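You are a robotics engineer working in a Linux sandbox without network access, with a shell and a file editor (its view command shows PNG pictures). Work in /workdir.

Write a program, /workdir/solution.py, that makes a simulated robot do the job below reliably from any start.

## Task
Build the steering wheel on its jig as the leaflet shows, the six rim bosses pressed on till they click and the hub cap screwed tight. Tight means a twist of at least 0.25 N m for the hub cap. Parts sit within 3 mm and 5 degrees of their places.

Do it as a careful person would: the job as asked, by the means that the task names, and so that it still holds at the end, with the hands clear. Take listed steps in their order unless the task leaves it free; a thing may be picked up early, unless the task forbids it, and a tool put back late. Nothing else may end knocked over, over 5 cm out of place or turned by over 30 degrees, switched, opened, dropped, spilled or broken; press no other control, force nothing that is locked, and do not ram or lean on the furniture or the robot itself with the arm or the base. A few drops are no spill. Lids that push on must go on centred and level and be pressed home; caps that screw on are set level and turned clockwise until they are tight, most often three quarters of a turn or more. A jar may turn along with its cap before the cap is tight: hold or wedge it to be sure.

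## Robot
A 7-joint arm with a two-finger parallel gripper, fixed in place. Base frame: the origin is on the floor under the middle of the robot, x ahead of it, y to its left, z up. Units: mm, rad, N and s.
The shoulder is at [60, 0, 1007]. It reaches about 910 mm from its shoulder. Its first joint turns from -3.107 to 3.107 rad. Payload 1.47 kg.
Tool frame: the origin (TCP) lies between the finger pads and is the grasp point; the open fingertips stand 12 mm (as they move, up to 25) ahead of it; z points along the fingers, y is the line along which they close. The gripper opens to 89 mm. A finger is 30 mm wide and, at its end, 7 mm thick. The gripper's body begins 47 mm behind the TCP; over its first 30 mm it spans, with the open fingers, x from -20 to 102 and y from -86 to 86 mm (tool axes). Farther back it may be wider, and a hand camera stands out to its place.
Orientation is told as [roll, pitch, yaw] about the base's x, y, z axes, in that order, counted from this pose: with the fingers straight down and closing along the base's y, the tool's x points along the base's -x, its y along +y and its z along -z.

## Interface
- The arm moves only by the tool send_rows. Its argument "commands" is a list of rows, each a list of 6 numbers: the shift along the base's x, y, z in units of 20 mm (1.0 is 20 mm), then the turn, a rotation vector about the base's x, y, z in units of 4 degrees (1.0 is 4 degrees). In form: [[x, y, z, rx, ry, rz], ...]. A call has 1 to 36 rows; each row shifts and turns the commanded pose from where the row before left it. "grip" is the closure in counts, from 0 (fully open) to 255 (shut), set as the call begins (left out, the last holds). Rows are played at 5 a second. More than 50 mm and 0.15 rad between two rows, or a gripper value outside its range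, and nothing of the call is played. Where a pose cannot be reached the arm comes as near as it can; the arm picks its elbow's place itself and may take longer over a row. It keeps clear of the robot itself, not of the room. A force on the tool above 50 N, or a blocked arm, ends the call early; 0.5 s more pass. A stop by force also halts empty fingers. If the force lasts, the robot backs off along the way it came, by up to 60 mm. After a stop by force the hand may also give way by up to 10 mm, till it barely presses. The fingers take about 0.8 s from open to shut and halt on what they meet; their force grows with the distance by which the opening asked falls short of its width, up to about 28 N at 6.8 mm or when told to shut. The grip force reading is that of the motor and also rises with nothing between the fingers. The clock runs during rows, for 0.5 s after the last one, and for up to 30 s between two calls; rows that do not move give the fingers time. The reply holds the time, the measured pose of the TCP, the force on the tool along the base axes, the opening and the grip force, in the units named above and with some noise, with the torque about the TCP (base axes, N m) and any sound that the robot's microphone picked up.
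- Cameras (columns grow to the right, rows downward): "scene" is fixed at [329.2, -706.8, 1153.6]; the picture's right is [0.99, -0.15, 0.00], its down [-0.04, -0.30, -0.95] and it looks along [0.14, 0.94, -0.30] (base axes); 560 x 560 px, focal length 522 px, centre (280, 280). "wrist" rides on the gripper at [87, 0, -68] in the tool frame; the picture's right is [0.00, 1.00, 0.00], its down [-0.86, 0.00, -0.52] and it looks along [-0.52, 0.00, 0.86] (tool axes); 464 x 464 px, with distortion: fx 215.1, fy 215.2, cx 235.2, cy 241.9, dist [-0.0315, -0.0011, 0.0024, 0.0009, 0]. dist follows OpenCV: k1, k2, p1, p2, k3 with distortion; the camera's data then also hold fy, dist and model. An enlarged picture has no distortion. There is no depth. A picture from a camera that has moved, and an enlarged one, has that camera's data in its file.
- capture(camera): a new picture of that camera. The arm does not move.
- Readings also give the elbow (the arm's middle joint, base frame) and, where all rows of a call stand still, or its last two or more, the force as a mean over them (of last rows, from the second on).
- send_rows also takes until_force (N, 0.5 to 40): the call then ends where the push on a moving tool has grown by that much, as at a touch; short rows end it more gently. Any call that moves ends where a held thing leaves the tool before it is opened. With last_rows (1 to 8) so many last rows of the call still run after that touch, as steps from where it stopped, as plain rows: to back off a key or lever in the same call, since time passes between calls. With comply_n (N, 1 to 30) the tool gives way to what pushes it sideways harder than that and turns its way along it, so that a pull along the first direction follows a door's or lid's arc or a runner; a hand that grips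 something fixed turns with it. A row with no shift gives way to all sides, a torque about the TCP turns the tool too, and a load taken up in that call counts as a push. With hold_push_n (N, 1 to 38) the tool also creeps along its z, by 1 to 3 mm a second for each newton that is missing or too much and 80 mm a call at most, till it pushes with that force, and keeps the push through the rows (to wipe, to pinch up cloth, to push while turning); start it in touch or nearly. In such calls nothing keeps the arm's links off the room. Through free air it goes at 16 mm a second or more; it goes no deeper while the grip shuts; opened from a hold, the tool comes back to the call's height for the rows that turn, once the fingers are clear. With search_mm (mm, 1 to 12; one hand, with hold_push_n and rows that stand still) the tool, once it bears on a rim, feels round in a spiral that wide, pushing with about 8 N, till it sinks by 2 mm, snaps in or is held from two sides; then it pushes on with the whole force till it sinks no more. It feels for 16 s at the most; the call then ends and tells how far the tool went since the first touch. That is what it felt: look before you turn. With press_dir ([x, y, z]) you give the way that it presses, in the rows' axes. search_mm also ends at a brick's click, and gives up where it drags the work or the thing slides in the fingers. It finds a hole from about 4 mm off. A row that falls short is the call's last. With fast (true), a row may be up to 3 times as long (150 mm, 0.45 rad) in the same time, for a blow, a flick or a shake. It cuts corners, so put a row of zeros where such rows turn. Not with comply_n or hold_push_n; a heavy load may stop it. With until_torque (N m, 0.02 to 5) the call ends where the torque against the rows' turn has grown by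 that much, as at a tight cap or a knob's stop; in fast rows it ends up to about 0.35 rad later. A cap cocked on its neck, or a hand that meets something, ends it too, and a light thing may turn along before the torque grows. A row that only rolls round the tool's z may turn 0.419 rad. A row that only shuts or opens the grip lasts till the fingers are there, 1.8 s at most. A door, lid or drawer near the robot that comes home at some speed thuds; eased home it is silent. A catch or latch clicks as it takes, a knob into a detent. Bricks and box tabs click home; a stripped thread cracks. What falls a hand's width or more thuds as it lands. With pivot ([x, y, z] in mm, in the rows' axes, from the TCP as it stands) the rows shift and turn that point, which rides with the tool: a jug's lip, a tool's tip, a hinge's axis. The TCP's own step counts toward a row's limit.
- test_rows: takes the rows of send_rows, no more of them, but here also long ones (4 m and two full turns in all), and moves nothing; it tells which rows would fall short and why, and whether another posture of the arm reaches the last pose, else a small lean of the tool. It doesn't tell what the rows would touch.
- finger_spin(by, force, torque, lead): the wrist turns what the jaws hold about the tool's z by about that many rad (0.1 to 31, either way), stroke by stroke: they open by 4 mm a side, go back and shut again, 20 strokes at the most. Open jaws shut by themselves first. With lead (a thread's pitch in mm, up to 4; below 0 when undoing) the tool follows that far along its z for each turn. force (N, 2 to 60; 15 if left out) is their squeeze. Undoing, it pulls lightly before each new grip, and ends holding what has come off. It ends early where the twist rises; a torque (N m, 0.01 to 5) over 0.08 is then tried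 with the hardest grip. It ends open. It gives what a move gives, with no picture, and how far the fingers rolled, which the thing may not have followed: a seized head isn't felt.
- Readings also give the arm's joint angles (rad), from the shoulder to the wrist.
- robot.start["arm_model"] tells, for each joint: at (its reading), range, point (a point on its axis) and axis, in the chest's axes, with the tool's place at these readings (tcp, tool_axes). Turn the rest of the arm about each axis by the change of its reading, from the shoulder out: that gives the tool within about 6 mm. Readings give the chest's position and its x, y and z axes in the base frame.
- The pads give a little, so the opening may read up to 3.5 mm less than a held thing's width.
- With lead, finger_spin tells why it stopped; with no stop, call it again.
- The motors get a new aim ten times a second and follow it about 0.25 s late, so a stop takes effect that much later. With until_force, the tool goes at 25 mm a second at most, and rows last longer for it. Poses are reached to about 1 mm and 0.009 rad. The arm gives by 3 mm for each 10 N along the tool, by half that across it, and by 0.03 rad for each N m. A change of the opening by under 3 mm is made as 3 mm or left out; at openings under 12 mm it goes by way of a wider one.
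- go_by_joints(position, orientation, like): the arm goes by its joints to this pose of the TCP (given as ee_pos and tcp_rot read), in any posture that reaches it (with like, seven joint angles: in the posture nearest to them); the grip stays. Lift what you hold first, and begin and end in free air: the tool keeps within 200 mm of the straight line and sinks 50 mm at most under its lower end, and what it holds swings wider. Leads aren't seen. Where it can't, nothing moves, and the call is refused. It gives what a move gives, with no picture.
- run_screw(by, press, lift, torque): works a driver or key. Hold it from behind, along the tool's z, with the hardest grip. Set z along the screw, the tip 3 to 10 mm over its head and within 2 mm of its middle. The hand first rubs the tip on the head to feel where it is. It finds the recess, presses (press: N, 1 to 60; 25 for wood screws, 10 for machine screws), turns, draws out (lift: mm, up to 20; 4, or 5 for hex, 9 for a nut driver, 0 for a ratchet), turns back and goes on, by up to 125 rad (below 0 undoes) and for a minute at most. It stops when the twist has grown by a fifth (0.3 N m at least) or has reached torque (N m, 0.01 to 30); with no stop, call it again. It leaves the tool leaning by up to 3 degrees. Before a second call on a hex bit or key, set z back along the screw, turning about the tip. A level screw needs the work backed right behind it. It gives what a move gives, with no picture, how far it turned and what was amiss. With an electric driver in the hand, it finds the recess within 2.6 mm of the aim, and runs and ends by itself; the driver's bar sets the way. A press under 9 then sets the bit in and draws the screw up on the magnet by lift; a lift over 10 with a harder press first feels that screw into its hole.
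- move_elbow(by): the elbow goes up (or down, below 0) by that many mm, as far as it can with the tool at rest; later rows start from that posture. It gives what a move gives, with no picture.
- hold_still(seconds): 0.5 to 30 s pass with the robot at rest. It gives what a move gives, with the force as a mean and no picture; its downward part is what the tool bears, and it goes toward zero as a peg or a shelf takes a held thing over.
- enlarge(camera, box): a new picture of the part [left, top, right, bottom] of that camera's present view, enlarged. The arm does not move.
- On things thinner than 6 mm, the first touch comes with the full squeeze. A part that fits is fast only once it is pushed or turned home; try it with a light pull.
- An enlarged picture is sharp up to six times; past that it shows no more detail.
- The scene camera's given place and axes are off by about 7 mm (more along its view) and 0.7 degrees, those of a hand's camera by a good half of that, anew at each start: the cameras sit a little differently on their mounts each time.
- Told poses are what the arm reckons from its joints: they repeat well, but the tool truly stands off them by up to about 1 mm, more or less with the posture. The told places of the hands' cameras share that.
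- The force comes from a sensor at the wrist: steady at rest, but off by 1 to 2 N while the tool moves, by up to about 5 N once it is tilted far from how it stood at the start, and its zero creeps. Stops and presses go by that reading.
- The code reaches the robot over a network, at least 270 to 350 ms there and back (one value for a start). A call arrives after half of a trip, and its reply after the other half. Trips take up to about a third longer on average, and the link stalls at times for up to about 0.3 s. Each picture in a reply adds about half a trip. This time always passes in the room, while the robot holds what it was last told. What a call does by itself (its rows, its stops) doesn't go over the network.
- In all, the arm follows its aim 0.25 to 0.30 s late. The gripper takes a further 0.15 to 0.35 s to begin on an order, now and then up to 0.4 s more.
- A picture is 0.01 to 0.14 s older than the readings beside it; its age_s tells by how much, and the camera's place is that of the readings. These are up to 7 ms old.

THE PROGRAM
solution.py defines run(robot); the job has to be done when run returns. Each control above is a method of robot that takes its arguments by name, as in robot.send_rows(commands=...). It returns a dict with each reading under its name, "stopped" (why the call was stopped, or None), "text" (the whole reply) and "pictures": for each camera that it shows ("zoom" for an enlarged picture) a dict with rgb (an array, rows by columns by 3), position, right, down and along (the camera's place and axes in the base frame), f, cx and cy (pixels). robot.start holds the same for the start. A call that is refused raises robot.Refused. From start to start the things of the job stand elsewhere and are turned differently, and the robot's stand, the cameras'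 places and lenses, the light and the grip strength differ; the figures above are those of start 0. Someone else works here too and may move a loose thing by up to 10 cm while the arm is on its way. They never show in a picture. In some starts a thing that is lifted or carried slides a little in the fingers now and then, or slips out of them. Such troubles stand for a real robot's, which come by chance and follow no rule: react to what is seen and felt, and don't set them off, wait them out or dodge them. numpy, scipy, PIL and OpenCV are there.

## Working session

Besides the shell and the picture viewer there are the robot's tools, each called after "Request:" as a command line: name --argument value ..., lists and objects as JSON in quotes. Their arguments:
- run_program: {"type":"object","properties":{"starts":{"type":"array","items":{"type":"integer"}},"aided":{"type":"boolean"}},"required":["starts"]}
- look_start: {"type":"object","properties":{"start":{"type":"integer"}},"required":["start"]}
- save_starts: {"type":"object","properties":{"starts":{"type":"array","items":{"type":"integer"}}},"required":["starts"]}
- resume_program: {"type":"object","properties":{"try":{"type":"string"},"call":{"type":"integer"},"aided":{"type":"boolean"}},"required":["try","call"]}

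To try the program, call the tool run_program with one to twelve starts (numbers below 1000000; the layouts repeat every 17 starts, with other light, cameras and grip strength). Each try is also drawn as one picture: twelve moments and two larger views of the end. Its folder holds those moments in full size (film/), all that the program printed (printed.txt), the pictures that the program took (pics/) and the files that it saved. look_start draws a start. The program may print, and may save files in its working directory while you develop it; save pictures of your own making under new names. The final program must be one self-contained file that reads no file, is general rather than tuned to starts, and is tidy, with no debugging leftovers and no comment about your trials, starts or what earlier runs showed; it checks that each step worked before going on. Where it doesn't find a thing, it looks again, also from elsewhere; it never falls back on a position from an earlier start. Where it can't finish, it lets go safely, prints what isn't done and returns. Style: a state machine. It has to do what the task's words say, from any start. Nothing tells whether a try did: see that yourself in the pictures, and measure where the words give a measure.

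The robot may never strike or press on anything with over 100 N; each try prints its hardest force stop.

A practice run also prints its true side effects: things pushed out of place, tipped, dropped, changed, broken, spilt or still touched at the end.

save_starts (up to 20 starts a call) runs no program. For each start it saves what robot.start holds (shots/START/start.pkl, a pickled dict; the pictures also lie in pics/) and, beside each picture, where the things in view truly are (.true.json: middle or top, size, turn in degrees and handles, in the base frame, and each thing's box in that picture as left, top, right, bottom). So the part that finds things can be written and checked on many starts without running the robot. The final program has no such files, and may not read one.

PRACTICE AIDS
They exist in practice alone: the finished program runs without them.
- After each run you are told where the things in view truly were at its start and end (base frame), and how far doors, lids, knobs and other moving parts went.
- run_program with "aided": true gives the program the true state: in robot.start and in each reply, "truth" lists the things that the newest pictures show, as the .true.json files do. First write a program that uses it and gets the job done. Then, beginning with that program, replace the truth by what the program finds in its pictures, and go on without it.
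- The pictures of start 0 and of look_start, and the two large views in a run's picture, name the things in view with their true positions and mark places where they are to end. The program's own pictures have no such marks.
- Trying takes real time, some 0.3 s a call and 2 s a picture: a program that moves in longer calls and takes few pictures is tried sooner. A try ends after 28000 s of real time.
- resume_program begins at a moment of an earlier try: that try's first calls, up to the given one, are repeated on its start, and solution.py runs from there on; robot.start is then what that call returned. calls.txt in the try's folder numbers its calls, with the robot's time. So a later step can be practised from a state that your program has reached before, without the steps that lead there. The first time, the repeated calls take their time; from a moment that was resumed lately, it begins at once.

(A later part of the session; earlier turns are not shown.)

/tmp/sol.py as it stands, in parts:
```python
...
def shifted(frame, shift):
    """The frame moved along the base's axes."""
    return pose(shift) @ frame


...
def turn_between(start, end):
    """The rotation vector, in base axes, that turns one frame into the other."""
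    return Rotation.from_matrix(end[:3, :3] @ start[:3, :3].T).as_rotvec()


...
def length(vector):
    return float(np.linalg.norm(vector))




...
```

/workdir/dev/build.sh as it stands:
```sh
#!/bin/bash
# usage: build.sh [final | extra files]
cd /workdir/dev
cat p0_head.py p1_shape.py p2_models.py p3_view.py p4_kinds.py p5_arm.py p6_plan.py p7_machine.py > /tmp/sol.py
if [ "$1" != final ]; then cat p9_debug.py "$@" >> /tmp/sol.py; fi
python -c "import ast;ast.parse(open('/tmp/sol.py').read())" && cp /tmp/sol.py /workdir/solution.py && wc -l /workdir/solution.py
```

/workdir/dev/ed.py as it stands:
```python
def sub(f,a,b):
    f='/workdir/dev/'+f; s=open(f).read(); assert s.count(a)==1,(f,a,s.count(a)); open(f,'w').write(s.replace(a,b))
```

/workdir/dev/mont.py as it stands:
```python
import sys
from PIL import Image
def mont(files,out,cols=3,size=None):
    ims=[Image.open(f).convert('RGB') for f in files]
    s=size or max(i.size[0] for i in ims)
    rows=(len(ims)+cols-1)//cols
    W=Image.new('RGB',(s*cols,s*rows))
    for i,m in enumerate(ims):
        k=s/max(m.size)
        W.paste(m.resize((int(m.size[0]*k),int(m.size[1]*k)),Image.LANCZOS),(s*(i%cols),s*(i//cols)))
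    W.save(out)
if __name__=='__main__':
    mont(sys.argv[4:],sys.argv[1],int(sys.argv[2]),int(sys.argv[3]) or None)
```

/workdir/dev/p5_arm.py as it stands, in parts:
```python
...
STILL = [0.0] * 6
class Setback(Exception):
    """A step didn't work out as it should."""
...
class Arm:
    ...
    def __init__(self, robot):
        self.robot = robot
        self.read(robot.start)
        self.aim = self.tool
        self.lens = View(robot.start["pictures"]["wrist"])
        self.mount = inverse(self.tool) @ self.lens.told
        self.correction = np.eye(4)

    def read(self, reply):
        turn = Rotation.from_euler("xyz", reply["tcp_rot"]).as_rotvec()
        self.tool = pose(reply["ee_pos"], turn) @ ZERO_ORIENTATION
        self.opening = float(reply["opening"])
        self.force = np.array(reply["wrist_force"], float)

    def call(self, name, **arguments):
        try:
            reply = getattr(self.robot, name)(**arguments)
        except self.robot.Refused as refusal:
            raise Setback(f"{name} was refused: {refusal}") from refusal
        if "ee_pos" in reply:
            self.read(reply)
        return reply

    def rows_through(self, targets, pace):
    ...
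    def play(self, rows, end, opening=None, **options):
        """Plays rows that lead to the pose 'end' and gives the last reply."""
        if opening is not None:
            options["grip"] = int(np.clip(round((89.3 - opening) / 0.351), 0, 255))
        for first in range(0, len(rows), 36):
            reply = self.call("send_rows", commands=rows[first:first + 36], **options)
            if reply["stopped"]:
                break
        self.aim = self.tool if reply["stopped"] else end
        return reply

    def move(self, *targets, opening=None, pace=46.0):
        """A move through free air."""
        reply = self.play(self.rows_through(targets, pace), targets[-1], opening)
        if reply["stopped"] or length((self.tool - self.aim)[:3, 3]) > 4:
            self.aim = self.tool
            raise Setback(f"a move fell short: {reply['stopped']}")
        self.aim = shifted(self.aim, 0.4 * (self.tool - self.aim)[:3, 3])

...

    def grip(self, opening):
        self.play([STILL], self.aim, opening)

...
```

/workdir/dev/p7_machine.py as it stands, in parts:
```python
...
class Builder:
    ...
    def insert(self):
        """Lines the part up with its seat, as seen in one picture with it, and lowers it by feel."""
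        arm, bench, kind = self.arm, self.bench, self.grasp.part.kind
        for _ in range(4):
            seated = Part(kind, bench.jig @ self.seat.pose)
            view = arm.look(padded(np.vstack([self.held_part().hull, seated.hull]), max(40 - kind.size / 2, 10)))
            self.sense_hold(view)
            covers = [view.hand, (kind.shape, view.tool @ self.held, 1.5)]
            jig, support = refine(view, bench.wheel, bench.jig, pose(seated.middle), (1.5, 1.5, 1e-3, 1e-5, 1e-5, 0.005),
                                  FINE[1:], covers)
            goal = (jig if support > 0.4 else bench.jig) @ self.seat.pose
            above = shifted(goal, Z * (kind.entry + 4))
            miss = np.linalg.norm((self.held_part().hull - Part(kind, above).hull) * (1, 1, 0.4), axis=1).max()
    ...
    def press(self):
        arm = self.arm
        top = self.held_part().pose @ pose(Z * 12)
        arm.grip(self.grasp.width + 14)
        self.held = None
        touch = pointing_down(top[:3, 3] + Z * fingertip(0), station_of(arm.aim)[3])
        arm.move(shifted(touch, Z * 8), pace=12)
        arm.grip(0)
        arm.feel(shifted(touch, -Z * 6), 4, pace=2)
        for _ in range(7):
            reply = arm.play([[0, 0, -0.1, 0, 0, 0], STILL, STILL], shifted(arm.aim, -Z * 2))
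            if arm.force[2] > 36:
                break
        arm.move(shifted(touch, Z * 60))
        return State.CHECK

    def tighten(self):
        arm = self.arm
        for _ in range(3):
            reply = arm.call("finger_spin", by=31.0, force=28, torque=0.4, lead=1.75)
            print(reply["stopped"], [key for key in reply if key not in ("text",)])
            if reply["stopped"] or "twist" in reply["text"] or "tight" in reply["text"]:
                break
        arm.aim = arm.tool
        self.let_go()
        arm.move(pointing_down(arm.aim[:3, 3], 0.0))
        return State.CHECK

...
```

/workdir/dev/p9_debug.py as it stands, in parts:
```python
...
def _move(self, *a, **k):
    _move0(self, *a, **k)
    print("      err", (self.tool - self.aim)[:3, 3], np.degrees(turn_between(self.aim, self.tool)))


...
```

```bash
cd /workdir/runs/015_start0; grep -B2 -A24 "== press" printed.txt | grep -v err | cut -c1-200 | head -130; grep -ci click printed.txt
```

```text
   #291 t510 send_ 4 {'until_force': 10} p[243.2 318.8 804.9] F[ 0.1 -0.7  0.5] Mz0.0 op26.5 q7 -0.005 stopped in row 4: TOUCH
gap 1.8011948753807019
== press real 76 
   #292 t511 send_ 1 {'grip': 138} p[243.1 318.2 805.1] F[-0.1 -0.1 -1.4] Mz0.0 op40.5 q7 -0.003 
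   #293 t512 send_ 2 {} p[242.9 318.6 823.6] F[-0.1  0.2 -1.6] Mz-0.01 op40.5 q7 0.04 
   #294 t514 send_ 1 {'grip': 254} p[242.7 318.8 823.6] F[-0.1  0.2 -1.6] Mz-0.01 op0.0 q7 0.04 
   #295 t516 send_ 7 {'until_force': 4} p[242.8 318.8 815.6] F[ 0.1  0.1 -0.4] Mz0.0 op0.0 q7 0.028 stopped in row 6: TOUCH
   #296 t518 send_ 3 {} p[242.8 319.1 815.5] F[-0.6 -1.1  3.7] Mz0.0 op0.0 q7 0.026 
   #297 t519 send_ 3 {} p[242.8 319.6 815.6] F[-1.8 -3.   8.7] Mz0.0 op0.0 q7 0.024 
   #298 t521 send_ 3 {} p[242.7 319.6 815.5] F[-2.6 -3.7 12.8] Mz0.0 op0.0 q7 0.023 
   #299 t522 send_ 3 {} p[242.7 319.7 815.4] F[-3.8 -5.5 17.6] Mz0.0 op0.0 q7 0.023 
   #300 t524 send_ 3 {} p[242.4 319.6 814.2] F[-4.9 -7.6 20.9] Mz-0.01 op0.0 q7 0.021 heard: snap
   #301 t525 send_ 3 {} p[242.4 319.7 814.1] F[ -5.8 -10.6  25.9] Mz-0.01 op0.0 q7 0.021 
   #302 t527 send_ 3 {} p[242.4 319.7 814.1] F[ -6.6 -11.   30.2] Mz-0.02 op0.0 q7 0.021 
   #303 t528 send_ 2 {} p[242.8 318.1 875.5] F[-0.1  0.2 -1.3] Mz-0.01 op0.0 q7 0.082 
== check real 134 
   #304 t530 send_ 1 {'grip': 1} p[242.8 318.3 875.5] F[ 0.   0.3 -1.2] Mz-0.01 op88.3 q7 0.082 
   fit170 boss sup 0.99 n145 d[0.44 1.93 0.34] r[ 0.36 -0.11 -0.  ] at[242.98 319.16 778.21]
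== choose real 137 
== look real 137 rim boss at [734.96  27.7  745.87] r676 fetch False lean 0 twist 0.00 open 43 site [ 0.  -0.   1.5]
   #306 t536 send_ 19 {'grip': 1} p[734.9  28.4 836.5] F[ 0.4 -0.1 -1. ] Mz-0.01 op88.3 q7 -0.232 
   fit171 boss sup 0.97 n145 d[-2.08 -1.14  0.  ] r[ 0. -0. -0.] at[732.88  26.56 739.87]
== grip real 142 
   #308 t539 send_ 3 {'grip': 132} p[733.1  26.9 796.4] F[ 0.   0.  -1.4] Mz-0.01 op42.8 q7 -0.258 
--
   #320 t558 send_ 9 {'until_force': 10} p[452.5 375.9 805.5] F[-3.1 -2.6  6. ] Mz-0.01 op26.0 q7 -0.251 
gap 1.9496614593821278
== press real 177 
   #321 t560 send_ 1 {'grip': 138} p[452.5 375.8 805.6] F[ 0.1 -0.3 -1.3] Mz-0.02 op41.2 q7 -0.25 
   #322 t562 send_ 2 {} p[451.4 375.9 824.4] F[ 0.1  0.2 -1.7] Mz-0.01 op41.2 q7 -0.23 
   #323 t564 send_ 1 {'grip': 254} p[451.6 375.7 824.4] F[-0.1  0.2 -1.7] Mz-0.01 op0.0 q7 -0.23 
   #324 t566 send_ 8 {'until_force': 4} p[452.2 375.9 815.8] F[-0.4  0.  -0.7] Mz0.0 op0.0 q7 -0.237 stopped in row 7: TOUCH
   #325 t567 send_ 3 {} p[452.4 376.2 815.8] F[-1.1 -0.7  2.2] Mz0.0 op0.0 q7 -0.237 
   #326 t569 send_ 3 {} p[452.3 376.2 815.7] F[-0.9 -0.7  4.7] Mz0.0 op0.0 q7 -0.237 
   #327 t570 send_ 3 {} p[452.4 376.2 815.6] F[-2.4 -1.9  8.2] Mz-0.01 op0.0 q7 -0.241 
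   #328 t572 send_ 3 {} p[452.5 376.3 815.6] F[-3.6 -3.1 12. ] Mz-0.01 op0.0 q7 -0.241 
   #329 t573 send_ 3 {} p[452.5 376.4 815.5] F[-5.3 -4.2 15.9] Mz-0.01 op0.0 q7 -0.241 
   #330 t575 send_ 3 {} p[452.6 376.4 815.4] F[-6.5 -5.6 19.7] Mz-0.01 op0.0 q7 -0.241 
   #331 t576 send_ 3 {} p[452.5 376.2 815.3] F[-7.9 -6.8 23.5] Mz0.0 op0.0 q7 -0.241 
   #332 t578 send_ 2 {} p[451.6 375.4 875.8] F[ 0.4  0.  -1.3] Mz0.0 op0.0 q7 -0.185 
== check real 238 
   #333 t580 send_ 1 {'grip': 1} p[451.8 375.3 875.6] F[ 0.3  0.2 -1.5] Mz-0.01 op88.3 q7 -0.185 
   fit183 boss sup 0.99 n145 d[ 0.95 -0.04  1.46] r[ 0.33 -0.1   0.  ] at[451.56 375.16 779.33]
== choose real 241 
== look real 241 rim boss at [635.74 248.46 745.87] r627 fetch False lean 0 twist 0.00 open 43 site [ 0.  -0.   1.5]
   #335 t583 send_ 8 {'grip': 1} p[636.1 248.9 836.5] F[ 0.2 -0.1 -1.1] Mz0.0 op88.3 q7 -0.239 
   fit184 boss sup 0.98 n145 d[-1.81 -1.36  0.  ] r[ 0.  0. -0.] at[633.93 247.1  739.87]
== grip real 244 
   #337 t586 send_ 3 {'grip': 132} p[633.8 246.6 795.4] F[ 0.3  0.1 -1.1] Mz0.0 op42.4 q7 -0.255 
--
   #352 t608 send_ 4 {'until_force': 10} p[319.7 242.6 806.1] F[-0.5 -0.1 -0.5] Mz-0.01 op26.5 q7 -0.003 stopped in row 4: TOUCH
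gap 2.0916437100187295
== press real 288 
   #353 t610 send_ 1 {'grip': 138} p[320.7 242.6 806.2] F[ 0.1  0.2 -1.7] Mz0.0 op40.5 q7 -0.007 
   #354 t611 send_ 2 {} p[319.5 242.7 824. ] F[ 0.6  0.2 -1.3] Mz-0.01 op40.5 q7 0.056 
   #355 t613 send_ 1 {'grip': 254} p[319.6 242.7 824. ] F[ 0.7  0.1 -1.2] Mz-0.01 op0.0 q7 0.054 
   #356 t615 send_ 7 {'until_force': 4} p[319.5 242.8 815.7] F[ 0.1  0.  -1.2] Mz-0.01 op0.0 q7 0.04 stopped in row 6: TOUCH
   #357 t616 send_ 3 {} p[319.8 243.2 815.6] F[-0.9 -1.   3. ] Mz-0.01 op0.0 q7 0.038 
   #358 t618 send_ 3 {} p[319.5 243.4 815.6] F[-0.7 -1.7  7.3] Mz-0.01 op0.0 q7 0.038 
   #359 t620 send_ 3 {} p[319.7 243.4 815.5] F[-3.8 -3.  13.1] Mz-0.01 op0.0 q7 0.033 
   #360 t621 send_ 3 {} p[319.6 243.6 815.4] F[-4.  -4.9 17.8] Mz-0.01 op0.0 q7 0.037 
   #361 t622 send_ 3 {} p[319.7 243.6 815.3] F[-5.5 -6.8 23.2] Mz-0.01 op0.0 q7 0.035 
   #362 t624 send_ 3 {} p[319.8 243.8 815.2] F[-7.  -8.  28.3] Mz-0.02 op0.0 q7 0.033 
   #363 t626 send_ 3 {} p[319.5 243.3 814.2] F[-8.4 -9.9 30.3] Mz0.0 op0.0 q7 0.031 heard: snap
   #364 t627 send_ 2 {} p[318.6 242.8 876.1] F[-0.2 -0.2 -1.4] Mz-0.01 op0.0 q7 0.105 
== check real 349 
   #365 t629 send_ 1 {'grip': 1} p[318.6 242.8 876.2] F[-0.2  0.2 -2. ] Mz-0.01 op88.1 q7 0.105 
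   fit199 boss sup 0.98 n145 d[-0.15  1.23  0.41] r[ 0.01 -0.06 -0.  ] at[319.52 242.82 778.28]
== choose real 351 
== look real 351 rim boss at [599.37  93.26 745.87] r547 fetch False lean 0 twist -0.00 open 43 site [-0.   0.   1.5]
   #367 t633 send_ 11 {'grip': 1} p[599.8  93.1 836.1] F[ 0.4  0.1 -1.6] Mz0.0 op88.1 q7 -0.272 
   fit200 boss sup 0.97 n145 d[-3.02 -0.56  0.  ] r[ 0.  0. -0.] at[596.35  92.7  739.87]
== grip real 354 
   #369 t636 send_ 3 {'grip': 132} p[596.2  92.3 796.3] F[ 0.3  0.2 -1.2] Mz-0.01 op42.8 q7 -0.304 
--
   #380 t655 send_ 4 {'until_force': 10} p[270.7 423.5 805.4] F[ 0.  -0.6 -0.7] Mz0.0 op26.7 q7 -0.051 stopped in row 4: TOUCH
gap 2.2349420075127
== press real 391 
   #381 t656 send_ 1 {'grip': 138} p[270.7 423.5 805.4] F[ 0.3  0.1 -1.7] Mz0.0 op40.7 q7 -0.051 
   #382 t658 send_ 2 {} p[270.3 423.7 824.1] F[ 0.3 -0.2 -1.7] Mz0.0 op40.7 q7 -0.047 
   #383 t660 send_ 1 {'grip': 254} p[270.4 423.6 823.7] F[ 0.4 -0.1 -1.9] Mz0.0 op0.0 q7 -0.047 
   #384 t662 send_ 7 {'until_force': 4} p[270.3 423.7 815.7] F[-0.1 -0.3 -0.5] Mz-0.01 op0.0 q7 -0.054 stopped in row 6: TOUCH
   #385 t663 send_ 3 {} p[270.4 423.9 815.6] F[-0.5 -1.3  2.7] Mz-0.01 op0.0 q7 -0.054 
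   #386 t665 send_ 3 {} p[270.4 424.  815.5] F[-1.6 -3.4  6.8] Mz-0.01 op0.0 q7 -0.054 
   #387 t666 send_ 3 {} p[270.4 424.2 815.4] F[-2.7 -5.3 11.1] Mz0.0 op0.0 q7 -0.056 
   #388 t668 send_ 3 {} p[270.5 424.2 815.3] F[-3.4 -7.1 14.9] Mz0.0 op0.0 q7 -0.056 
   #389 t670 send_ 3 {} p[270.3 424.3 815.3] F[-3.9 -7.3 18.5] Mz0.0 op0.0 q7 -0.056 
   #390 t671 send_ 3 {} p[270.3 424.5 815.2] F[-4.8 -9.  22.5] Mz0.0 op0.0 q7 -0.056 
   #391 t672 send_ 3 {} p[270.2 424.6 815.1] F[ -5.4 -10.8  26.4] Mz0.0 op0.0 q7 -0.056 
   #392 t674 send_ 2 {} p[270.  422.8 876.1] F[ 0.7 -0.2 -1.7] Mz-0.01 op0.0 q7 0.0 
== check real 438 
   #393 t676 send_ 1 {'grip': 1} p[270.2 423.1 876.1] F[ 0.6 -0.2 -1.7] Mz-0.01 op88.1 q7 -0.002 
   fit209 boss sup 0.99 n145 d[1.05 1.87 1.65] r[ 0.5  -0.05  0.  ] at[270.5  423.71 779.52]
== choose real 440 
== look real 440 rim boss at [726.07 117.32 745.87] r676 fetch False lean 0 twist 0.00 open 43 site [ 0.  -0.   1.5]
   #395 t681 send_ 17 {'grip': 1} p[726.2 117.2 835. ] F[ 0.4 -0.3 -1.2] Mz-0.01 op88.1 q7 -0.204 
   fit210 boss sup 0.95 n145 d[-3.18 -1.56  0.  ] r[ 0. -0. -0.] at[722.88 115.76 739.87]
== grip real 443 
   #397 t684 send_ 3 {'grip': 132} p[722.8 116.2 795.5] F[ 0.5 -0.4 -1.7] Mz-0.01 op43.3 q7 -0.229 
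--
   #412 t708 send_ 4 {'until_force': 10} p[375.5 452.1 805.6] F[-1.6 -1.8  6.8] Mz-0.01 op26.7 q7 -0.246 
gap 1.7002173763148676
== press real 476 
   #413 t710 send_ 1 {'grip': 138} p[375.4 451.9 805.7] F[ 0.5 -0.2 -1.8] Mz-0.01 op40.7 q7 -0.243 
   #414 t711 send_ 2 {} p[375.  451.4 823.2] F[ 0.4 -0.5 -1.6] Mz-0.01 op40.7 q7 -0.236 
   #415 t712 send_ 1 {'grip': 254} p[375.3 451.4 823.6] F[ 0.4 -0.4 -1.5] Mz-0.02 op0.0 q7 -0.236 
   #416 t715 send_ 7 {'until_force': 4} p[375.3 452.1 815.4] F[ 0.3 -0.3 -1.7] Mz-0.02 op0.0 q7 -0.239 stopped in row 7: TOUCH
   #417 t716 send_ 3 {} p[375.5 452.3 815.4] F[-0.6 -1.3  1.7] Mz-0.02 op0.0 q7 -0.239 
   #418 t718 send_ 3 {} p[375.5 452.3 815.3] F[-1.2 -1.5  4.6] Mz-0.02 op0.0 q7 -0.241 
   #419 t719 send_ 3 {} p[375.5 452.4 815.3] F[-2.3 -2.8  8.1] Mz-0.02 op0.0 q7 -0.241 
   #420 t721 send_ 3 {} p[375.6 452.5 815.2] F[-3.5 -4.5 11.8] Mz-0.02 op0.0 q7 -0.241 
   #421 t722 send_ 3 {} p[375.6 452.6 815.1] F[-4.6 -6.  15.4] Mz-0.02 op0.0 q7 -0.241 
   #422 t724 send_ 3 {} p[375.6 452.7 815.3] F[-4.4 -7.2 18.6] Mz-0.01 op0.0 q7 -0.239 
   #423 t726 send_ 3 {} p[375.7 452.8 815.2] F[-6.9 -8.8 22.7] Mz-0.01 op0.0 q7 -0.241 
   #424 t727 send_ 2 {} p[374.9 451.2 875.8] F[ 0.4 -0.7 -1.9] Mz-0.02 op0.0 q7 -0.201 
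== check real 538 
   #425 t729 send_ 1 {'grip': 1} p[375.  451.4 875.9] F[ 0.4 -0.6 -1.8] Mz-0.02 op88.3 q7 -0.201 
   fit225 boss sup 0.96 n145 d[1.63 0.58 1.56] r[ 0.21 -0.19 -0.  ] at[375.14 451.37 779.43]
== choose real 540 
== look real 540 rim boss at [392.03  95.46 745.87] r345 fetch False lean 0 twist -0.00 open 43 site [0.  0.  1.5]
   #427 t733 send_ 12 {'grip': 1} p[392.1  95.5 835.4] F[ 0.5  0.  -1.6] Mz-0.01 op88.3 q7 0.176 
   fit226 boss sup 0.97 n145 d[-1.08  1.47  0.  ] r[ 0.    0.   -0.01] at[390.94  96.93 739.87]
== grip real 544 
   #429 t736 send_ 3 {'grip': 132} p[391.4  96.8 796. ] F[ 0.5 -0.3 -1.9] Mz-0.02 op42.4 q7 0.094 
--
   #444 t758 send_ 4 {'until_force': 10} p[424.7 270.8 805.7] F[ 0.  -0.8 -0.7] Mz0.0 op26.0 q7 -0.047 stopped in row 4: TOUCH
gap 2.1067959566299805
== press real 593 
   #445 t759 send_ 1 {'grip': 138} p[424.8 270.8 805.7] F[ 0.6 -0.5 -1.7] Mz-0.01 op41.2 q7 -0.056 
   #446 t760 send_ 2 {} p[423.4 270.8 823.9] F[ 0.7 -0.2 -1.8] Mz-0.02 op41.2 q7 -0.012 
0
```

```bash
cd /workdir/dev; python - <<'E'
from ed import sub
sub('p5_arm.py','''        if "ee_pos" in reply:
            self.read(reply)
''','''        if "ee_pos" in reply:
            self.read(reply)
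        self.heard += str(reply.get("heard", ""))
''')
sub('p5_arm.py','''        self.correction = np.eye(4)
''','''        self.correction = np.eye(4)
        self.heard = ""
''')
sub('p5_arm.py','''    def grip(self, opening):''','''    def push_down(self, limit, done):
        """From a touch on, pushes ever harder and gives way to the sides, till it is done or the force is at its limit."""
        zero = self.force
        for _ in range(16):
            force = self.force - zero
            if done() or force[2] > limit - 1.5 or length(force) > limit + 2:
                break
            depth = min(3.5, (limit - force[2]) / 2.8)
            target = shifted(self.aim, (*force[:2] / 6, -depth))
            self.play(self.rows_through([target], 2.0) + [STILL], target)

    def grip(self, opening):''')
sub('p7_machine.py','''        for _ in range(7):
            reply = arm.play([[0, 0, -0.1, 0, 0, 0], STILL, STILL], shifted(arm.aim, -Z * 2))
            if arm.force[2] > 36:
                break
        arm.move(shifted(touch, Z * 60))
''','''        arm.push_down(44, lambda: "snap" in arm.heard)
        arm.move(shifted(touch, Z * 60))
        if "snap" not in arm.heard:
            raise Setback("the boss didn't click")
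''')
sub('p7_machine.py','''        for _ in range(4):
            seated = Part''','''        arm.heard = ""
        for _ in range(4):
            seated = Part''')
sub('p7_machine.py','''            print(reply["stopped"], [key for key in reply if key not in ("text",)])
            if reply["stopped"] or "twist" in reply["text"] or "tight" in reply["text"]:
''','''            if reply["stopped"]:
''')
sub('p9_debug.py','''    print("      err", (self.tool - self.aim)[:3, 3], np.degrees(turn_between(self.aim, self.tool)))
''','')
E
./build.sh
```

```text
1515 /workdir/solution.py
```

Request:
run_program --starts '[1,2,3,4]'

```text
start 1: the program ran to its end; ended at 336 s after 219 calls; force stops 0; side effects: wheel felloe is still touched; picture: runs/016_start1/film.png
truly, at the start (base frame, mm): wheel spoke middle [345.0, 309.0, 753.0], turned -178.0 degrees; wheel spoke middle [369.0, 403.0, 753.0], turned -169.0 degrees; wheel spoke middle [370.0, 574.0, 753.0], turned -59.0 degrees; wheel spoke middle [690.0, 367.0, 753.0], turned -77.0 degrees; wheel spoke middle [298.0, 184.0, 753.0], turned 55.0 degrees; wheel spoke middle [512.0, 591.0, 753.0], turned -97.0 degrees; rim segment middle [405.0, -506.0, 750.0], turned 167.0 degrees; rim segment middle [318.0, -309.0, 750.0], turned 2.0 degrees; rim segment middle [456.0, -276.0, 750.0], turned 128.0 degrees; rim segment middle [472.0, -173.0, 750.0], turned -97.0 degrees; rim segment middle [317.0, -184.0, 750.0], turned 102.0 degrees; rim segment middle [664.0, -267.0, 750.0], turned -113.0 degrees; rim boss middle [499.0, -373.0, 746.0], turned 163.0 degrees; rim boss middle [325.0, -83.0, 746.0], turned 55.0 degrees; rim boss middle [564.0, -244.0, 746.0], turned 164.0 degrees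; rim boss middle [371.0, -331.0, 746.0], turned 81.0 degrees
truly, at the end (base frame, mm): wheel spoke middle [357.0, 98.0, 771.0], turned 150.0 degrees; wheel spoke middle [357.0, 2.0, 771.0], turned -150.0 degrees; wheel spoke middle [522.0, 3.0, 771.0], turned -30.0 degrees; wheel spoke middle [440.0, 145.0, 771.0], turned 90.0 degrees; wheel spoke middle [522.0, 97.0, 771.0], turned 30.0 degrees; wheel spoke middle [440.0, -46.0, 771.0], turned -90.0 degrees; rim segment middle [405.0, -506.0, 750.0], turned 167.0 degrees; rim segment middle [318.0, -308.0, 781.0], turned 5.0 degrees; rim segment middle [456.0, -276.0, 750.0], turned 128.0 degrees; rim segment middle [472.0, -173.0, 750.0], turned -97.0 degrees; rim segment middle [317.0, -184.0, 750.0], turned 102.0 degrees; rim segment middle [664.0, -267.0, 750.0], turned -113.0 degrees; rim boss middle [499.0, -373.0, 746.0], turned 163.0 degrees; rim boss middle [325.0, -83.0, 746.0], turned 55.0 degrees; rim boss middle [564.0, -244.0, 746.0], turned 164.0 degrees; rim boss middle [371.0, -331.0, 746.0], turned 81.0 degrees
ip': 1} p[440.4 -19.6 854.1] F[-0.1  0.5 -0.1] Mz-0.02 op88.9 q7 -1.662 
   fit163 spoke sup 0.93 n383 d[-2.1  -0.53 -0.18] r[ 0.06 -0.25  0.58] at[436.32  49.21 758.28]
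== choose real 274 
== look real 274 rim segment at [ 320.45 -318.1   750.37] r411 fetch False lean 0 twist -0.63 open 45 site [107.25   0.     4.  ]
   #213 t327 send_ 26 {'grip': 1} p[ 323.8 -318.1  839.6] F[-0.1  0.6 -0.1] Mz-0.01 op88.9 q7 0.623 
   fit164 segment sup 0.60 n347 d[-2.08  1.36 -0.  ] r[-0.    0.   -3.04] at[ 214.9  -317.48  740.37]
== grip real 279 
   #215 t329 send_ 3 {'grip': 126} p[ 322.4 -316.7  799.3] F[-0.2  0.5 -0.1] Mz-0.01 op44.8 q7 0.642 
   #216 t332 send_ 8 {'until_force': 6} p[ 322.2 -316.5  768.6] F[-0.1  0.3  0. ] Mz0.0 op44.8 q7 0.604 
   #217 t334 send_ 1 {'grip': 254} p[ 322.3 -316.6  769. ] F[-0.3  0.3  0.1] Mz0.0 op29.0 q7 0.604 
   #218 t336 send_ 4 {} p[ 322.6 -316.8  800.8] F[ 0.1  0.4 -0.5] Mz-0.02 op29.0 q7 0.642 
== carry real 288 
   fit165 segment sup 0.27 n234 d[ 0.03 -0.29  0.32] r[-0.18  1.   -0.18] at[ 214.14 -318.17  771.86]
   fit166 segment sup 0.48 n246 d[ 1.86 -1.01  0.21] r[-1.76 -0.22 -1.28] at[ 214.64 -321.81  774.92]
   fit167 segment sup 0.37 n244 d[ 1.18 -0.72 -0.97] r[ 0.57 -1.68  0.5 ] at[ 214.75 -317.35  767.76]
   fit168 segment sup 0.46 n247 d[ 0.39 -1.03  0.06] r[-1.9  -0.04  0.01] at[ 214.61 -321.97  775.33]
   fit169 segment sup 0.54 n239 d[ 1.23 -1.21  0.81] r[-0.87  0.28 -2.8 ] at[ 214.88 -320.13  772.65]
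   fit170 segment sup 0.37 n244 d[-0.48 -1.39  0.2 ] r[-0.93 -2.9  -0.59] at[ 215.12 -319.1   773.38]
   fit171 segment sup 0.40 n241 d[-2.21 -1.42 -1.86] r[-0.34 -5.18 -0.87] at[ 215.22 -317.03  770.29]
   fit172 segment sup 0.44 n248 d[-0.   -1.08 -0.56] r[-1.72 -6.69 -0.11] at[ 214.69 -322.    775.13]
   fit173 segment sup 0.38 n235 d[-0.82 -1.04 -0.15] r[-0.15 -1.09 -1.97] at[ 214.86 -317.68  772.39]
   fit174 segment sup 0.35 n237 d[ 0.62 -1.04 -0.22] r[-1.11  0.14 -1.01] at[ 214.71 -318.69  774.21]
   fit175 segment sup 0.44 n242 d[ 1.09 -1.   -2.57] r[-1.04  5.04 -1.23] at[ 214.65 -320.86  772.46]
   fit176 segment sup 0.46 n244 d[-1.29 -0.86  0.94] r[-1.56  5.5  -1.01] at[ 214.57 -321.75  774.28]
   fit177 segment sup 0.39 n235 d[ 0.87 -1.2  -0.72] r[-0.73  2.62 -3.26] at[ 214.84 -319.64  773.89]
CARRY: the rim segment isn't seen in the hand
== recover real 289 
== give_up real 289 
spoke: done
rim segment: NOT DONE, 6 of 6 not fitted
rim boss: NOT DONE, 6 of 6 not fitted
hub cap: NOT DONE, 1 of 1 not fitted

start 2: the program ran to its end; ended at 351 s after 215 calls; force stops 0; side effects: none; picture: runs/016_start2/film.png
truly, at the start (base frame, mm): wheel spoke middle [581.0, 521.0, 753.0], turned 18.0 degrees; wheel spoke middle [360.0, 355.0, 753.0], turned -167.0 degrees; wheel spoke middle [341.0, 529.0, 753.0], turned 124.0 degrees; wheel spoke middle [562.0, 220.0, 753.0], turned -154.0 degrees; wheel spoke middle [545.0, 325.0, 753.0], turned 178.0 degrees; wheel spoke middle [624.0, 427.0, 753.0], turned 178.0 degrees; rim segment middle [340.0, -177.0, 750.0], turned -174.0 degrees; rim segment middle [326.0, -509.0, 750.0], turned 17.0 degrees; rim segment middle [621.0, -139.0, 750.0], turned 112.0 degrees; rim segment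 middle [614.0, -229.0, 750.0], turned -98.0 degrees; rim segment middle [675.0, -445.0, 750.0], turned 164.0 degrees; rim segment middle [465.0, -419.0, 750.0], turned -153.0 degrees; rim boss middle [336.0, -294.0, 746.0], turned 29.0 degrees; rim boss middle [284.0, -205.0, 746.0], turned 11.0 degrees; rim boss middle [637.0, -350.0, 746.0], turned -33.0 degrees; rim boss middle [462.0, -279.0, 746.0], turned -108.0 degrees
truly, at the end (base frame, mm): wheel spoke middle [523.0, -48.0, 771.0], turned -30.0 degrees; wheel spoke middle [440.0, 95.0, 771.0], turned 90.0 degrees; wheel spoke middle [523.0, 48.0, 771.0], turned 30.0 degrees; wheel spoke middle [358.0, 47.0, 771.0], turned 150.0 degrees; wheel spoke middle [358.0, -48.0, 771.0], turned -150.0 degrees; wheel spoke middle [440.0, -96.0, 771.0], turned -90.0 degrees; rim segment middle [340.0, -177.0, 750.0], turned -174.0 degrees; rim segment middle [389.0, 89.0, 768.0], turned 120.0 degrees; rim segment middle [621.0, -139.0, 750.0], turned 112.0 degrees; rim segment middle [389.0, -90.0, 768.0], turned -120.0 degrees; rim segment middle [675.0, -445.0, 750.0], turned 164.0 degrees; rim segment middle [404.0, -454.0, 750.0], turned -153.0 degrees; rim boss middle [336.0, -294.0, 746.0], turned 29.0 degrees; rim boss middle [284.0, -205.0, 746.0], turned 11.0 degrees; rim boss middle [637.0, -350.0, 746.0], turned -33.0 degrees; rim boss middle [462.0, -279.0, 746.0], turned -108.0 degrees
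d[ 1.02 -0.41 -0.93] r[-0.88  0.38 -0.69] at[ 228.05 -544.9   775.87]
   fit149 segment sup 0.94 n224 d[-0.79 -0.82  0.14] r[-0.34  0.3  -1.23] at[ 228.3  -543.98  773.78]
   #201 t325 send_ 21 {} p[387.8  91.4 830. ] F[-0.4  0.   0. ] Mz0.01 op29.3 q7 -0.325 
== insert real 280 seat 2 twist 0.24
   fit150 segment sup 0.96 n223 d[-0.01  0.   -0.  ] r[ 0.04 -0.07  0.03] at[442.07  -1.98 800.8 ]
   fit151 segment sup 0.96 n223 d[-0.01  0.   -0.01] r[ 0.04 -0.06  0.03] at[442.07  -1.98 800.8 ]
   fit152 wheel sup 0.88 n645 d[ 1.01  0.56 -0.  ] r[ 0.    0.   -0.08] at[442.18  -0.16 740.77]
   #203 t328 send_ 4 {} p[389.5  92.6 802.7] F[-0.3  0.1 -0.1] Mz0.01 op29.3 q7 -0.304 
   fit153 segment sup 0.98 n224 d[ 0.04 -0.04 -0.04] r[0.2  0.06 0.02] at[442.74  -0.63 772.9 ]
   fit154 segment sup 0.98 n224 d[ 0.05 -0.04 -0.05] r[0.21 0.06 0.03] at[442.73  -0.63 772.89]
   fit155 wheel sup 0.95 n351 d[ 0.67  0.57 -0.  ] r[ 0.    0.   -0.03] at[441.9   -0.11 740.77]
   #205 t330 send_ 2 {} p[388.8  91.5 802.9] F[ 0.   0.5 -0.2] Mz0.01 op29.3 q7 -0.307 
   #206 t333 send_ 12 {'until_force': 10} p[388.9  92.1 787.5] F[-2.1  0.1  4.8] Mz0.08 op29.3 q7 -0.278 
gap -0.49921005754458747
   #207 t335 send_ 1 {'grip': 131} p[388.8  92.1 787.5] F[-0.1  0.1  0. ] Mz0.01 op43.5 q7 -0.283 
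   #208 t336 send_ 3 {} p[387.9  91.3 854.9] F[-0.3  0.6 -0.2] Mz0.0 op43.5 q7 -0.325 
== check real 296 
   #209 t338 send_ 1 {'grip': 1} p[388.2  91.2 854.8] F[-0.5  0.2 -0.1] Mz0.02 op88.7 q7 -0.325 
   fit156 segment sup 0.90 n314 d[ 0.97 -0.49 -0.57] r[ 0.96 -0.75  0.19] at[442.69  -0.79 757.41]
== choose real 298 
== look real 298 rim segment at [ 469.17 -422.6   750.77] r588 fetch False lean 0 twist -0.29 open 45 site [107.25  -0.     4.  ]
   #211 t343 send_ 18 {'grip': 1} p[ 465.6 -424.8  839.1] F[0.  0.2 0.3] Mz0.01 op88.7 q7 0.176 
   fit157 segment sup 0.92 n342 d[-3.85  1.92 -0.  ] r[-0.   -0.    0.36] at[ 557.24 -373.18  740.77]
== grip real 303 
   #213 t346 send_ 3 {'grip': 126} p[ 462.  -422.3  799. ] F[-0.1  0.5  0.4] Mz0.02 op44.8 q7 0.148 
   #214 t349 send_ 8 {'until_force': 6} p[ 462.3 -422.5  769.5] F[ 0.  -0.3  0.3] Mz0.01 op44.8 q7 0.138 
   #215 t351 send_ 1 {'grip': 254} p[ 462.  -422.4  769.4] F[-0.1 -0.1  0.3] Mz0.01 op0.0 q7 0.138 
GRIP: the fingers closed to 0 mm, which is not on the rim segment
== recover real 308 
== give_up real 308 
spoke: done
rim segment: NOT DONE, 4 of 6 not fitted
rim boss: NOT DONE, 6 of 6 not fitted
hub cap: NOT DONE, 1 of 1 not fitted

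start 3: the program ran to its end; ended at 245 s after 151 calls; force stops 0; side effects: wheel spoke is still touched; picture: runs/016_start3/film.png
truly, at the start (base frame, mm): wheel spoke middle [128.0, 438.0, 753.0], turned -137.0 degrees; wheel spoke middle [61.0, 536.0, 753.0], turned -110.0 degrees; wheel spoke middle [-9.0, 624.0, 753.0], turned 36.0 degrees; wheel spoke middle [239.0, 427.0, 753.0], turned 32.0 degrees; wheel spoke middle [298.0, 640.0, 753.0], turned -136.0 degrees; wheel spoke middle [198.0, 763.0, 753.0], turned 160.0 degrees; rim segment middle [387.0, 110.0, 750.0], turned 0.0 degrees; rim segment middle [510.0, 72.0, 750.0], turned 110.0 degrees; rim segment middle [556.0, -16.0, 750.0], turned -30.0 degrees; rim segment middle [619.0, 353.0, 750.0], turned 147.0 degrees; rim segment middle [769.0, -76.0, 750.0], turned -34.0 degrees; rim segment middle [719.0, 135.0, 750.0], turned -34.0 degrees; rim boss middle [596.0, -95.0, 746.0], turned 21.0 degrees; rim boss middle [833.0, 272.0, 746.0], turned -61.0 degrees; rim boss middle [667.0, 185.0, 746.0], turned 17.0 degrees; rim boss middle [749.0, 45.0, 746.0], turned 36.0 degrees
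truly, at the end (base frame, mm): wheel spoke middle [314.0, 379.0, 771.0], turned 135.0 degrees; wheel spoke middle [289.0, 286.0, 771.0], turned -165.0 degrees; wheel spoke middle [407.0, 402.0, 771.0], turned 75.0 degrees; wheel spoke middle [473.0, 335.0, 771.0], turned 15.0 degrees; wheel spoke middle [357.0, 218.0, 771.0], turned -105.0 degrees; wheel spoke middle [176.0, 618.0, 787.0], turned 160.0 degrees; rim segment middle [387.0, 110.0, 750.0], turned 0.0 degrees; rim segment middle [510.0, 72.0, 750.0], turned 110.0 degrees; rim segment middle [556.0, -16.0, 750.0], turned -30.0 degrees; rim segment middle [619.0, 353.0, 750.0], turned 147.0 degrees; rim segment middle [769.0, -76.0, 750.0], turned -34.0 degrees; rim segment middle [719.0, 135.0, 750.0], turned -34.0 degrees; rim boss middle [596.0, -95.0, 746.0], turned 21.0 degrees; rim boss middle [833.0, 272.0, 746.0], turned -61.0 degrees; rim boss middle [667.0, 185.0, 746.0], turned 17.0 degrees; rim boss middle [749.0, 45.0, 746.0], turned 36.0 degrees
.97 -0.   -0.17] at[284.46 730.97 769.19]
   fit122 spoke sup 0.36 n331 d[1.54 0.07 0.26] r[-1.14 -1.    0.16] at[288.7  728.24 769.83]
   fit123 spoke sup 0.49 n327 d[ 0.03  0.39 -1.9 ] r[-0.42 -3.01  0.46] at[285.13 729.76 769.19]
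   fit124 spoke sup 0.53 n342 d[-0.11  0.85  0.94] r[-1.26 -1.21  0.32] at[285.74 732.37 761.72]
   fit125 spoke sup 0.30 n363 d[-1.09  0.34  1.92] r[-0.08 -0.03  0.27] at[281.97 732.24 763.89]
   fit126 spoke sup 0.35 n330 d[1.23 0.06 0.22] r[-0.98 -1.65  0.46] at[287.5  729.35 766.43]
   fit127 spoke sup 0.49 n330 d[ 0.64  0.88 -1.07] r[-0.49  6.56 -0.06] at[285.85 729.91 770.88]
   fit128 spoke sup 0.27 n330 d[-1.14  0.39  1.18] r[-0.35  1.12 -0.07] at[288.71 729.02 767.82]
   fit129 spoke sup 0.27 n354 d[0.24 0.02 0.89] r[0.37 5.08 0.04] at[282.52 730.18 769.96]
   fit130 spoke sup 0.36 n329 d[ 1.38  0.16 -0.09] r[-0.56  5.44  0.03] at[288.94 728.11 770.01]
== park real 200 
   #150 t244 send_ 6 {} p[232.2 593.7 803.3] F[0.1 0.  0.3] Mz-0.01 op18.0 q7 -1.004 
   fit131 spoke sup 0.49 n344 d[-0.01  0.08  0.12] r[-0.07  0.57 -0.01] at[265.17 585.87 771.45]
   fit132 spoke sup 0.42 n303 d[-0.26 -0.39 -1.04] r[-0.36  2.1   0.51] at[264.7  585.27 771.59]
   fit133 spoke sup 0.47 n358 d[-0.28  0.34  1.7 ] r[-0.56  2.18 -0.23] at[265.74 587.72 765.22]
   fit134 spoke sup 0.32 n343 d[-1.29 -0.11  0.43] r[-0.81 -3.7  -0.34] at[263.54 586.24 773.23]
   fit135 spoke sup 0.49 n330 d[ 2.98 -0.66 -0.54] r[-0.21  2.42  0.58] at[265.27 584.84 770.71]
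   fit136 spoke sup 0.52 n325 d[-0.47 -0.51 -0.91] r[-0.51 -2.73  0.44] at[264.45 585.65 770.35]
   fit137 spoke sup 0.49 n336 d[-0.01 -0.44  1.31] r[ 0.08 -2.29  0.53] at[264.66 586.86 764.01]
   fit138 spoke sup 0.37 n354 d[-0.08 -0.15  1.11] r[-0.61  1.92  0.28] at[259.55 589.08 766.01]
   fit139 spoke sup 0.43 n343 d[ 2.82  0.35 -0.81] r[-1.17  0.18 -0.14] at[264.9  587.34 768.99]
   fit140 spoke sup 0.49 n329 d[ 0.64  0.4  -0.52] r[-0.03  2.81 -0.47] at[265.54 585.57 774.8 ]
   fit141 spoke sup 0.48 n362 d[-0.32  0.08  0.2 ] r[ 1.06  5.58 -0.28] at[265.84 586.1  768.53]
   fit142 spoke sup 0.34 n335 d[-0.62  0.03 -0.93] r[ 0.07  1.3  -0.47] at[263.01 585.79 775.98]
   fit143 spoke sup 0.40 n329 d[ 1.21 -0.63  0.86] r[-0.55  3.14 -0.03] at[268.44 583.65 772.89]
PARK: the spoke isn't seen in the hand
== recover real 204 
== give_up real 204 
spoke: NOT DONE, 1 of 6 not fitted
rim segment: NOT DONE, 6 of 6 not fitted
rim boss: NOT DONE, 6 of 6 not fitted
hub cap: NOT DONE, 1 of 1 not fitted

start 4: the program ran to its end; ended at 120 s after 83 calls; force stops 0; side effects: wheel spoke is still touched; picture: runs/016_start4/film.png
truly, at the start (base frame, mm): wheel spoke middle [356.0, 347.0, 753.0], turned -156.0 degrees; wheel spoke middle [373.0, 498.0, 753.0], turned 172.0 degrees; wheel spoke middle [370.0, 624.0, 753.0], turned 162.0 degrees; wheel spoke middle [573.0, 407.0, 753.0], turned -173.0 degrees; wheel spoke middle [612.0, 492.0, 753.0], turned 180.0 degrees; wheel spoke middle [537.0, 636.0, 753.0], turned 49.0 degrees; rim segment middle [331.0, -396.0, 750.0], turned -16.0 degrees; rim segment middle [479.0, -193.0, 750.0], turned -71.0 degrees; rim segment middle [616.0, -150.0, 750.0], turned 131.0 degrees; rim segment middle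 [465.0, -56.0, 750.0], turned -55.0 degrees; rim segment middle [632.0, 50.0, 750.0], turned -159.0 degrees; rim segment middle [565.0, -300.0, 750.0], turned 83.0 degrees; rim boss middle [418.0, -300.0, 746.0], turned 7.0 degrees; rim boss middle [324.0, -270.0, 746.0], turned -5.0 degrees; rim boss middle [319.0, 12.0, 746.0], turned 103.0 degrees; rim boss middle [364.0, -45.0, 746.0], turned 40.0 degrees
truly, at the end (base frame, mm): wheel spoke middle [358.0, 103.0, 771.0], turned -150.0 degrees; wheel spoke middle [373.0, 498.0, 753.0], turned 172.0 degrees; wheel spoke middle [348.0, 670.0, 753.0], turned 155.0 degrees; wheel spoke middle [573.0, 407.0, 753.0], turned -173.0 degrees; wheel spoke middle [612.0, 492.0, 753.0], turned 180.0 degrees; wheel spoke middle [537.0, 636.0, 753.0], turned 49.0 degrees; rim segment middle [331.0, -396.0, 750.0], turned -16.0 degrees; rim segment middle [479.0, -193.0, 750.0], turned -71.0 degrees; rim segment middle [616.0, -150.0, 750.0], turned 131.0 degrees; rim segment middle [465.0, -56.0, 750.0], turned -55.0 degrees; rim segment middle [632.0, 50.0, 750.0], turned -159.0 degrees; rim segment middle [565.0, -300.0, 750.0], turned 83.0 degrees; rim boss middle [418.0, -300.0, 746.0], turned 7.0 degrees; rim boss middle [324.0, -270.0, 746.0], turned -5.0 degrees; rim boss middle [319.0, 12.0, 746.0], turned 103.0 degrees; rim boss middle [364.0, -45.0, 746.0], turned 40.0 degrees
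.8 q7 0.412 
   #68 t93 send_ 4 {} p[382.4 359.  800.9] F[ 0.   0.1 -0.5] Mz-0.01 op16.8 q7 0.414 
== carry real 89 
   fit67 spoke sup 0.89 n223 d[-0.87  0.24  0.08] r[-0.3  -0.42  0.18] at[444.22 386.38 772.19]
   fit68 spoke sup 0.93 n222 d[-0.94  0.2  -0.32] r[-0.03  0.29  0.22] at[444.26 386.44 773.42]
   #70 t97 send_ 9 {} p[383.7 118.2 828.4] F[-0.2  0.2 -0.4] Mz-0.01 op16.8 q7 -0.14 
== insert real 92 seat 3 twist 0.18
   fit69 spoke sup 0.86 n222 d[0.01 0.01 0.05] r[ 0.13 -0.06  0.04] at[442.18 152.44 800.94]
   fit70 spoke sup 0.87 n222 d[0.02 0.02 0.04] r[ 0.06 -0.06  0.03] at[442.2  152.43 800.96]
   fit71 wheel sup 0.96 n429 d[ 0.06 -0.25  0.  ] r[ 0.   -0.   -0.01] at[441.64 150.79 740.57]
   #72 t99 send_ 3 {} p[383.3 117.6 803. ] F[0.  0.1 0. ] Mz0.0 op16.8 q7 -0.152 
   fit72 spoke sup 0.92 n220 d[-0.01 -0.04 -0.01] r[0.48 0.04 0.12] at[442.3  151.65 776.31]
   fit73 spoke sup 0.92 n220 d[ 0.   -0.05 -0.03] r[0.58 0.06 0.14] at[442.32 151.67 776.36]
   fit74 wheel sup 0.97 n301 d[ 0.29 -0.31 -0.  ] r[ 0.   -0.   -0.02] at[441.89 150.71 740.57]
   #74 t100 send_ 2 {} p[383.9 118.2 803.1] F[-0.2  0.2 -0.4] Mz0.0 op16.8 q7 -0.143 
   #75 t104 send_ 14 {'until_force': 10} p[384.  117.7 786. ] F[-3.4 -1.4  7.8] Mz0.01 op16.8 q7 -0.152 
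gap -0.09230178863697347
   #76 t106 send_ 1 {'grip': 168} p[383.9 117.7 785.9] F[-0.4 -0.1  0. ] Mz0.0 op30.4 q7 -0.152 
   #77 t107 send_ 3 {} p[383.8 118.4 853.6] F[-0.3  0.4 -0.1] Mz0.0 op30.4 q7 -0.117 
== check real 101 
   #78 t109 send_ 1 {'grip': 1} p[384.4 118.2 853.7] F[ 0.  -0.1 -0.1] Mz-0.01 op88.8 q7 -0.119 
   fit75 spoke sup 0.98 n380 d[0.92 0.22 0.41] r[ 0.66 -0.6   0.1 ] at[442.55 151.56 760.41]
== choose real 103 
== look real 103 spoke at [371.06 626.74 753.57] r700 fetch False lean 0 twist 1.75 open 32 site [68.5  0.   3. ]
   #80 t115 send_ 19 {'grip': 1} p[397.1 618.  838.7] F[0.  0.1 0. ] Mz-0.01 op88.8 q7 -1.676 
   fit76 spoke sup 0.78 n397 d[-0.52 -0.84  0.  ] r[-0.   -0.    0.34] at[461.78 596.2  740.57]
== grip real 106 
   #82 t117 send_ 3 {'grip': 163} p[396.9 617.5 798.3] F[-0.3  0.1  0.3] Mz0.0 op31.9 q7 -1.67 
   #83 t120 send_ 8 {'until_force': 6} p[397.1 618.3 785.4] F[-0.1 -0.5  1.5] Mz0.0 op31.9 q7 -1.667 stopped in row 7: TOUCH
GRIP: the fingers met something on their way to the spoke
== recover real 109 
== give_up real 109 
spoke: NOT DONE, 5 of 6 not fitted
rim segment: NOT DONE, 6 of 6 not fitted
rim boss: NOT DONE, 6 of 6 not fitted
hub cap: NOT DONE, 1 of 1 not fitted
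```

```bash
cd /workdir/runs; grep -E "fit.*segment" 016_start1/printed.txt | head -20 | cut -c1-150; grep -A16 "fetch True" 016_start3/printed.txt | cut -c1-180; n=$(grep -E "fit.*segment" 016_start1/printed.txt | grep -E "at\[ ?2[01]" | head -1 | sed 's/ *fit\([0-9]*\).*/\1/'); python ../dev/mont.py /tmp/m.png 3 500 016_start1/fit$(printf %04d $n).jpg 016_start1/fit0164.jpg 016_start1/fit0169.jpg 016_start3/fit0117.jpg 016_start3/fit0118.jpg 016_start3/fit0131.jpg
```

```text
   fit1 segment sup 0.54 n175 d[ 0.81 -6.03  0.  ] r[-0.   -0.   -4.35] at[ 222.85 -327.94  740.37]
   fit2 segment sup 0.22 n121 d[-1.71 -1.5   0.  ] r[ 0.    0.   -4.72] at[ 426.95 -336.45  740.37]
   fit3 segment sup 0.24 n149 d[ 1.51 -1.93  0.  ] r[0.   0.   4.51] at[ 223.95 -306.08  740.37]
   fit5 segment sup 0.17 n376 d[-1.16 -0.73 -0.  ] r[-0.    0.    1.82] at[ 634.25 -369.55  740.37]
   fit6 segment sup 0.82 n372 d[-0.55  3.65  0.  ] r[-0.   0.   0.8] at[ 711.43 -173.53  740.37]
   fit7 segment sup 0.24 n373 d[1.58 1.63 0.  ] r[ 0.    0.   -1.44] at[376.35 194.5  740.37]
   fit9 segment sup 0.25 n393 d[-1.12 -0.23 -0.  ] r[-0.  -0.   0.3] at[409.22 291.64 740.37]
   fit10 segment sup 0.24 n350 d[ 4.98 -0.71 -0.  ] r[ 0.   -0.    1.97] at[366.6  500.35 740.37]
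   fit12 segment sup 0.17 n393 d[ 0.21 -2.52 -0.  ] r[ 0.    0.   -5.38] at[413.15 292.36 740.37]
   fit13 segment sup 0.73 n368 d[ 2.98  2.29 -0.  ] r[-0.   -0.   -3.18] at[ 529.62 -363.8   740.37]
   fit14 segment sup 0.21 n370 d[-1.42  2.26 -0.  ] r[ 0.   -0.   -2.66] at[ 392.87 -202.82  740.37]
   fit15 segment sup 0.15 n371 d[-1.65  2.9  -0.  ] r[ 0.   -0.    2.91] at[ 362.71 -229.67  740.37]
   fit16 segment sup 0.21 n369 d[-4.6  -0.92  0.  ] r[ 0.   -0.   -4.46] at[ 419.06 -179.56  740.37]
   fit17 segment sup 0.83 n324 d[2.19 2.04 0.  ] r[-0.    0.   -2.21] at[487.28 -76.63 740.37]
   fit24 segment sup 0.22 n382 d[ 2.29 -1.24 -0.  ] r[-0.  -0.   1.5] at[777.91 417.1  740.37]
   fit25 segment sup 0.18 n370 d[-1.82  2.86  0.  ] r[ 0.    0.   -0.15] at[566.54 368.6  740.37]
   fit32 segment sup 0.26 n280 d[-1.05  0.88  0.  ] r[-0.  -0.  -3.6] at[347.82  68.05 740.37]
   fit33 segment sup 0.24 n244 d[-1.66  2.34  0.  ] r[ 0.   -0.    6.88] at[191.67 208.85 740.37]
   fit34 segment sup 0.21 n307 d[ 2.5   3.61 -0.  ] r[-0.    0.   -2.56] at[192.66 211.06 740.37]
   fit35 segment sup 0.14 n153 d[4.68 6.13 0.  ] r[-0.   -0.   -8.59] at[297.25 466.12 740.37]
== look real 189 spoke at [197.98 763.66 753.27] r776 fetch True lean 13 twist 1.46 open 37 site [33.   -1.01  6.11]
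   #143 t232 send_ 29 {'grip': 1} p[249.1 721.7 838. ] F[-0.2 -0.1  0.2] Mz-0.02 op88.5 q7 -1.185 
   fit117 spoke sup 0.83 n416 d[-1.32 -0.04 -0.  ] r[0.   0.   0.42] at[286.45 729.78 740.27]
== grip real 193 
   #145 t235 send_ 3 {'grip': 149} p[251.8 730.5 798.9] F[ 0.2 -0.2  0.5] Mz-0.01 op36.8 q7 -1.203 
   #146 t238 send_ 8 {'until_force': 6} p[253.9 737.2 770.5] F[-0.1  0.   0.3] Mz-0.02 op36.8 q7 -1.222 
   #147 t239 send_ 1 {'grip': 254} p[254.  737.5 772.7] F[-0.1  0.   3.3] Mz-0.01 op18.0 q7 -1.222 
   #148 t241 send_ 4 {} p[253.5 736.9 802. ] F[0.3 0.  0. ] Mz-0.02 op18.0 q7 -1.232 
== carry real 199 
   fit118 spoke sup 0.46 n342 d[ 0.4   0.61 -0.46] r[-0.22  1.02 -0.21] at[285.77 730.02 769.5 ]
   fit119 spoke sup 0.56 n342 d[ 0.24  0.76 -1.04] r[-0.95  2.38  0.11] at[285.61 730.31 769.3 ]
   fit120 spoke sup 0.52 n357 d[-0.32  0.76  0.8 ] r[-0.97  4.31  0.1 ] at[285.88 731.97 762.58]
   fit121 spoke sup 0.37 n350 d[-1.76  0.79  0.48] r[-0.97 -0.   -0.17] at[284.46 730.97 769.19]
   fit122 spoke sup 0.36 n331 d[1.54 0.07 0.26] r[-1.14 -1.    0.16] at[288.7  728.24 769.83]
   fit123 spoke sup 0.49 n327 d[ 0.03  0.39 -1.9 ] r[-0.42 -3.01  0.46] at[285.13 729.76 769.19]
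   fit124 spoke sup 0.53 n342 d[-0.11  0.85  0.94] r[-1.26 -1.21  0.32] at[285.74 732.37 761.72]
   fit125 spoke sup 0.30 n363 d[-1.09  0.34  1.92] r[-0.08 -0.03  0.27] at[281.97 732.24 763.89]
```

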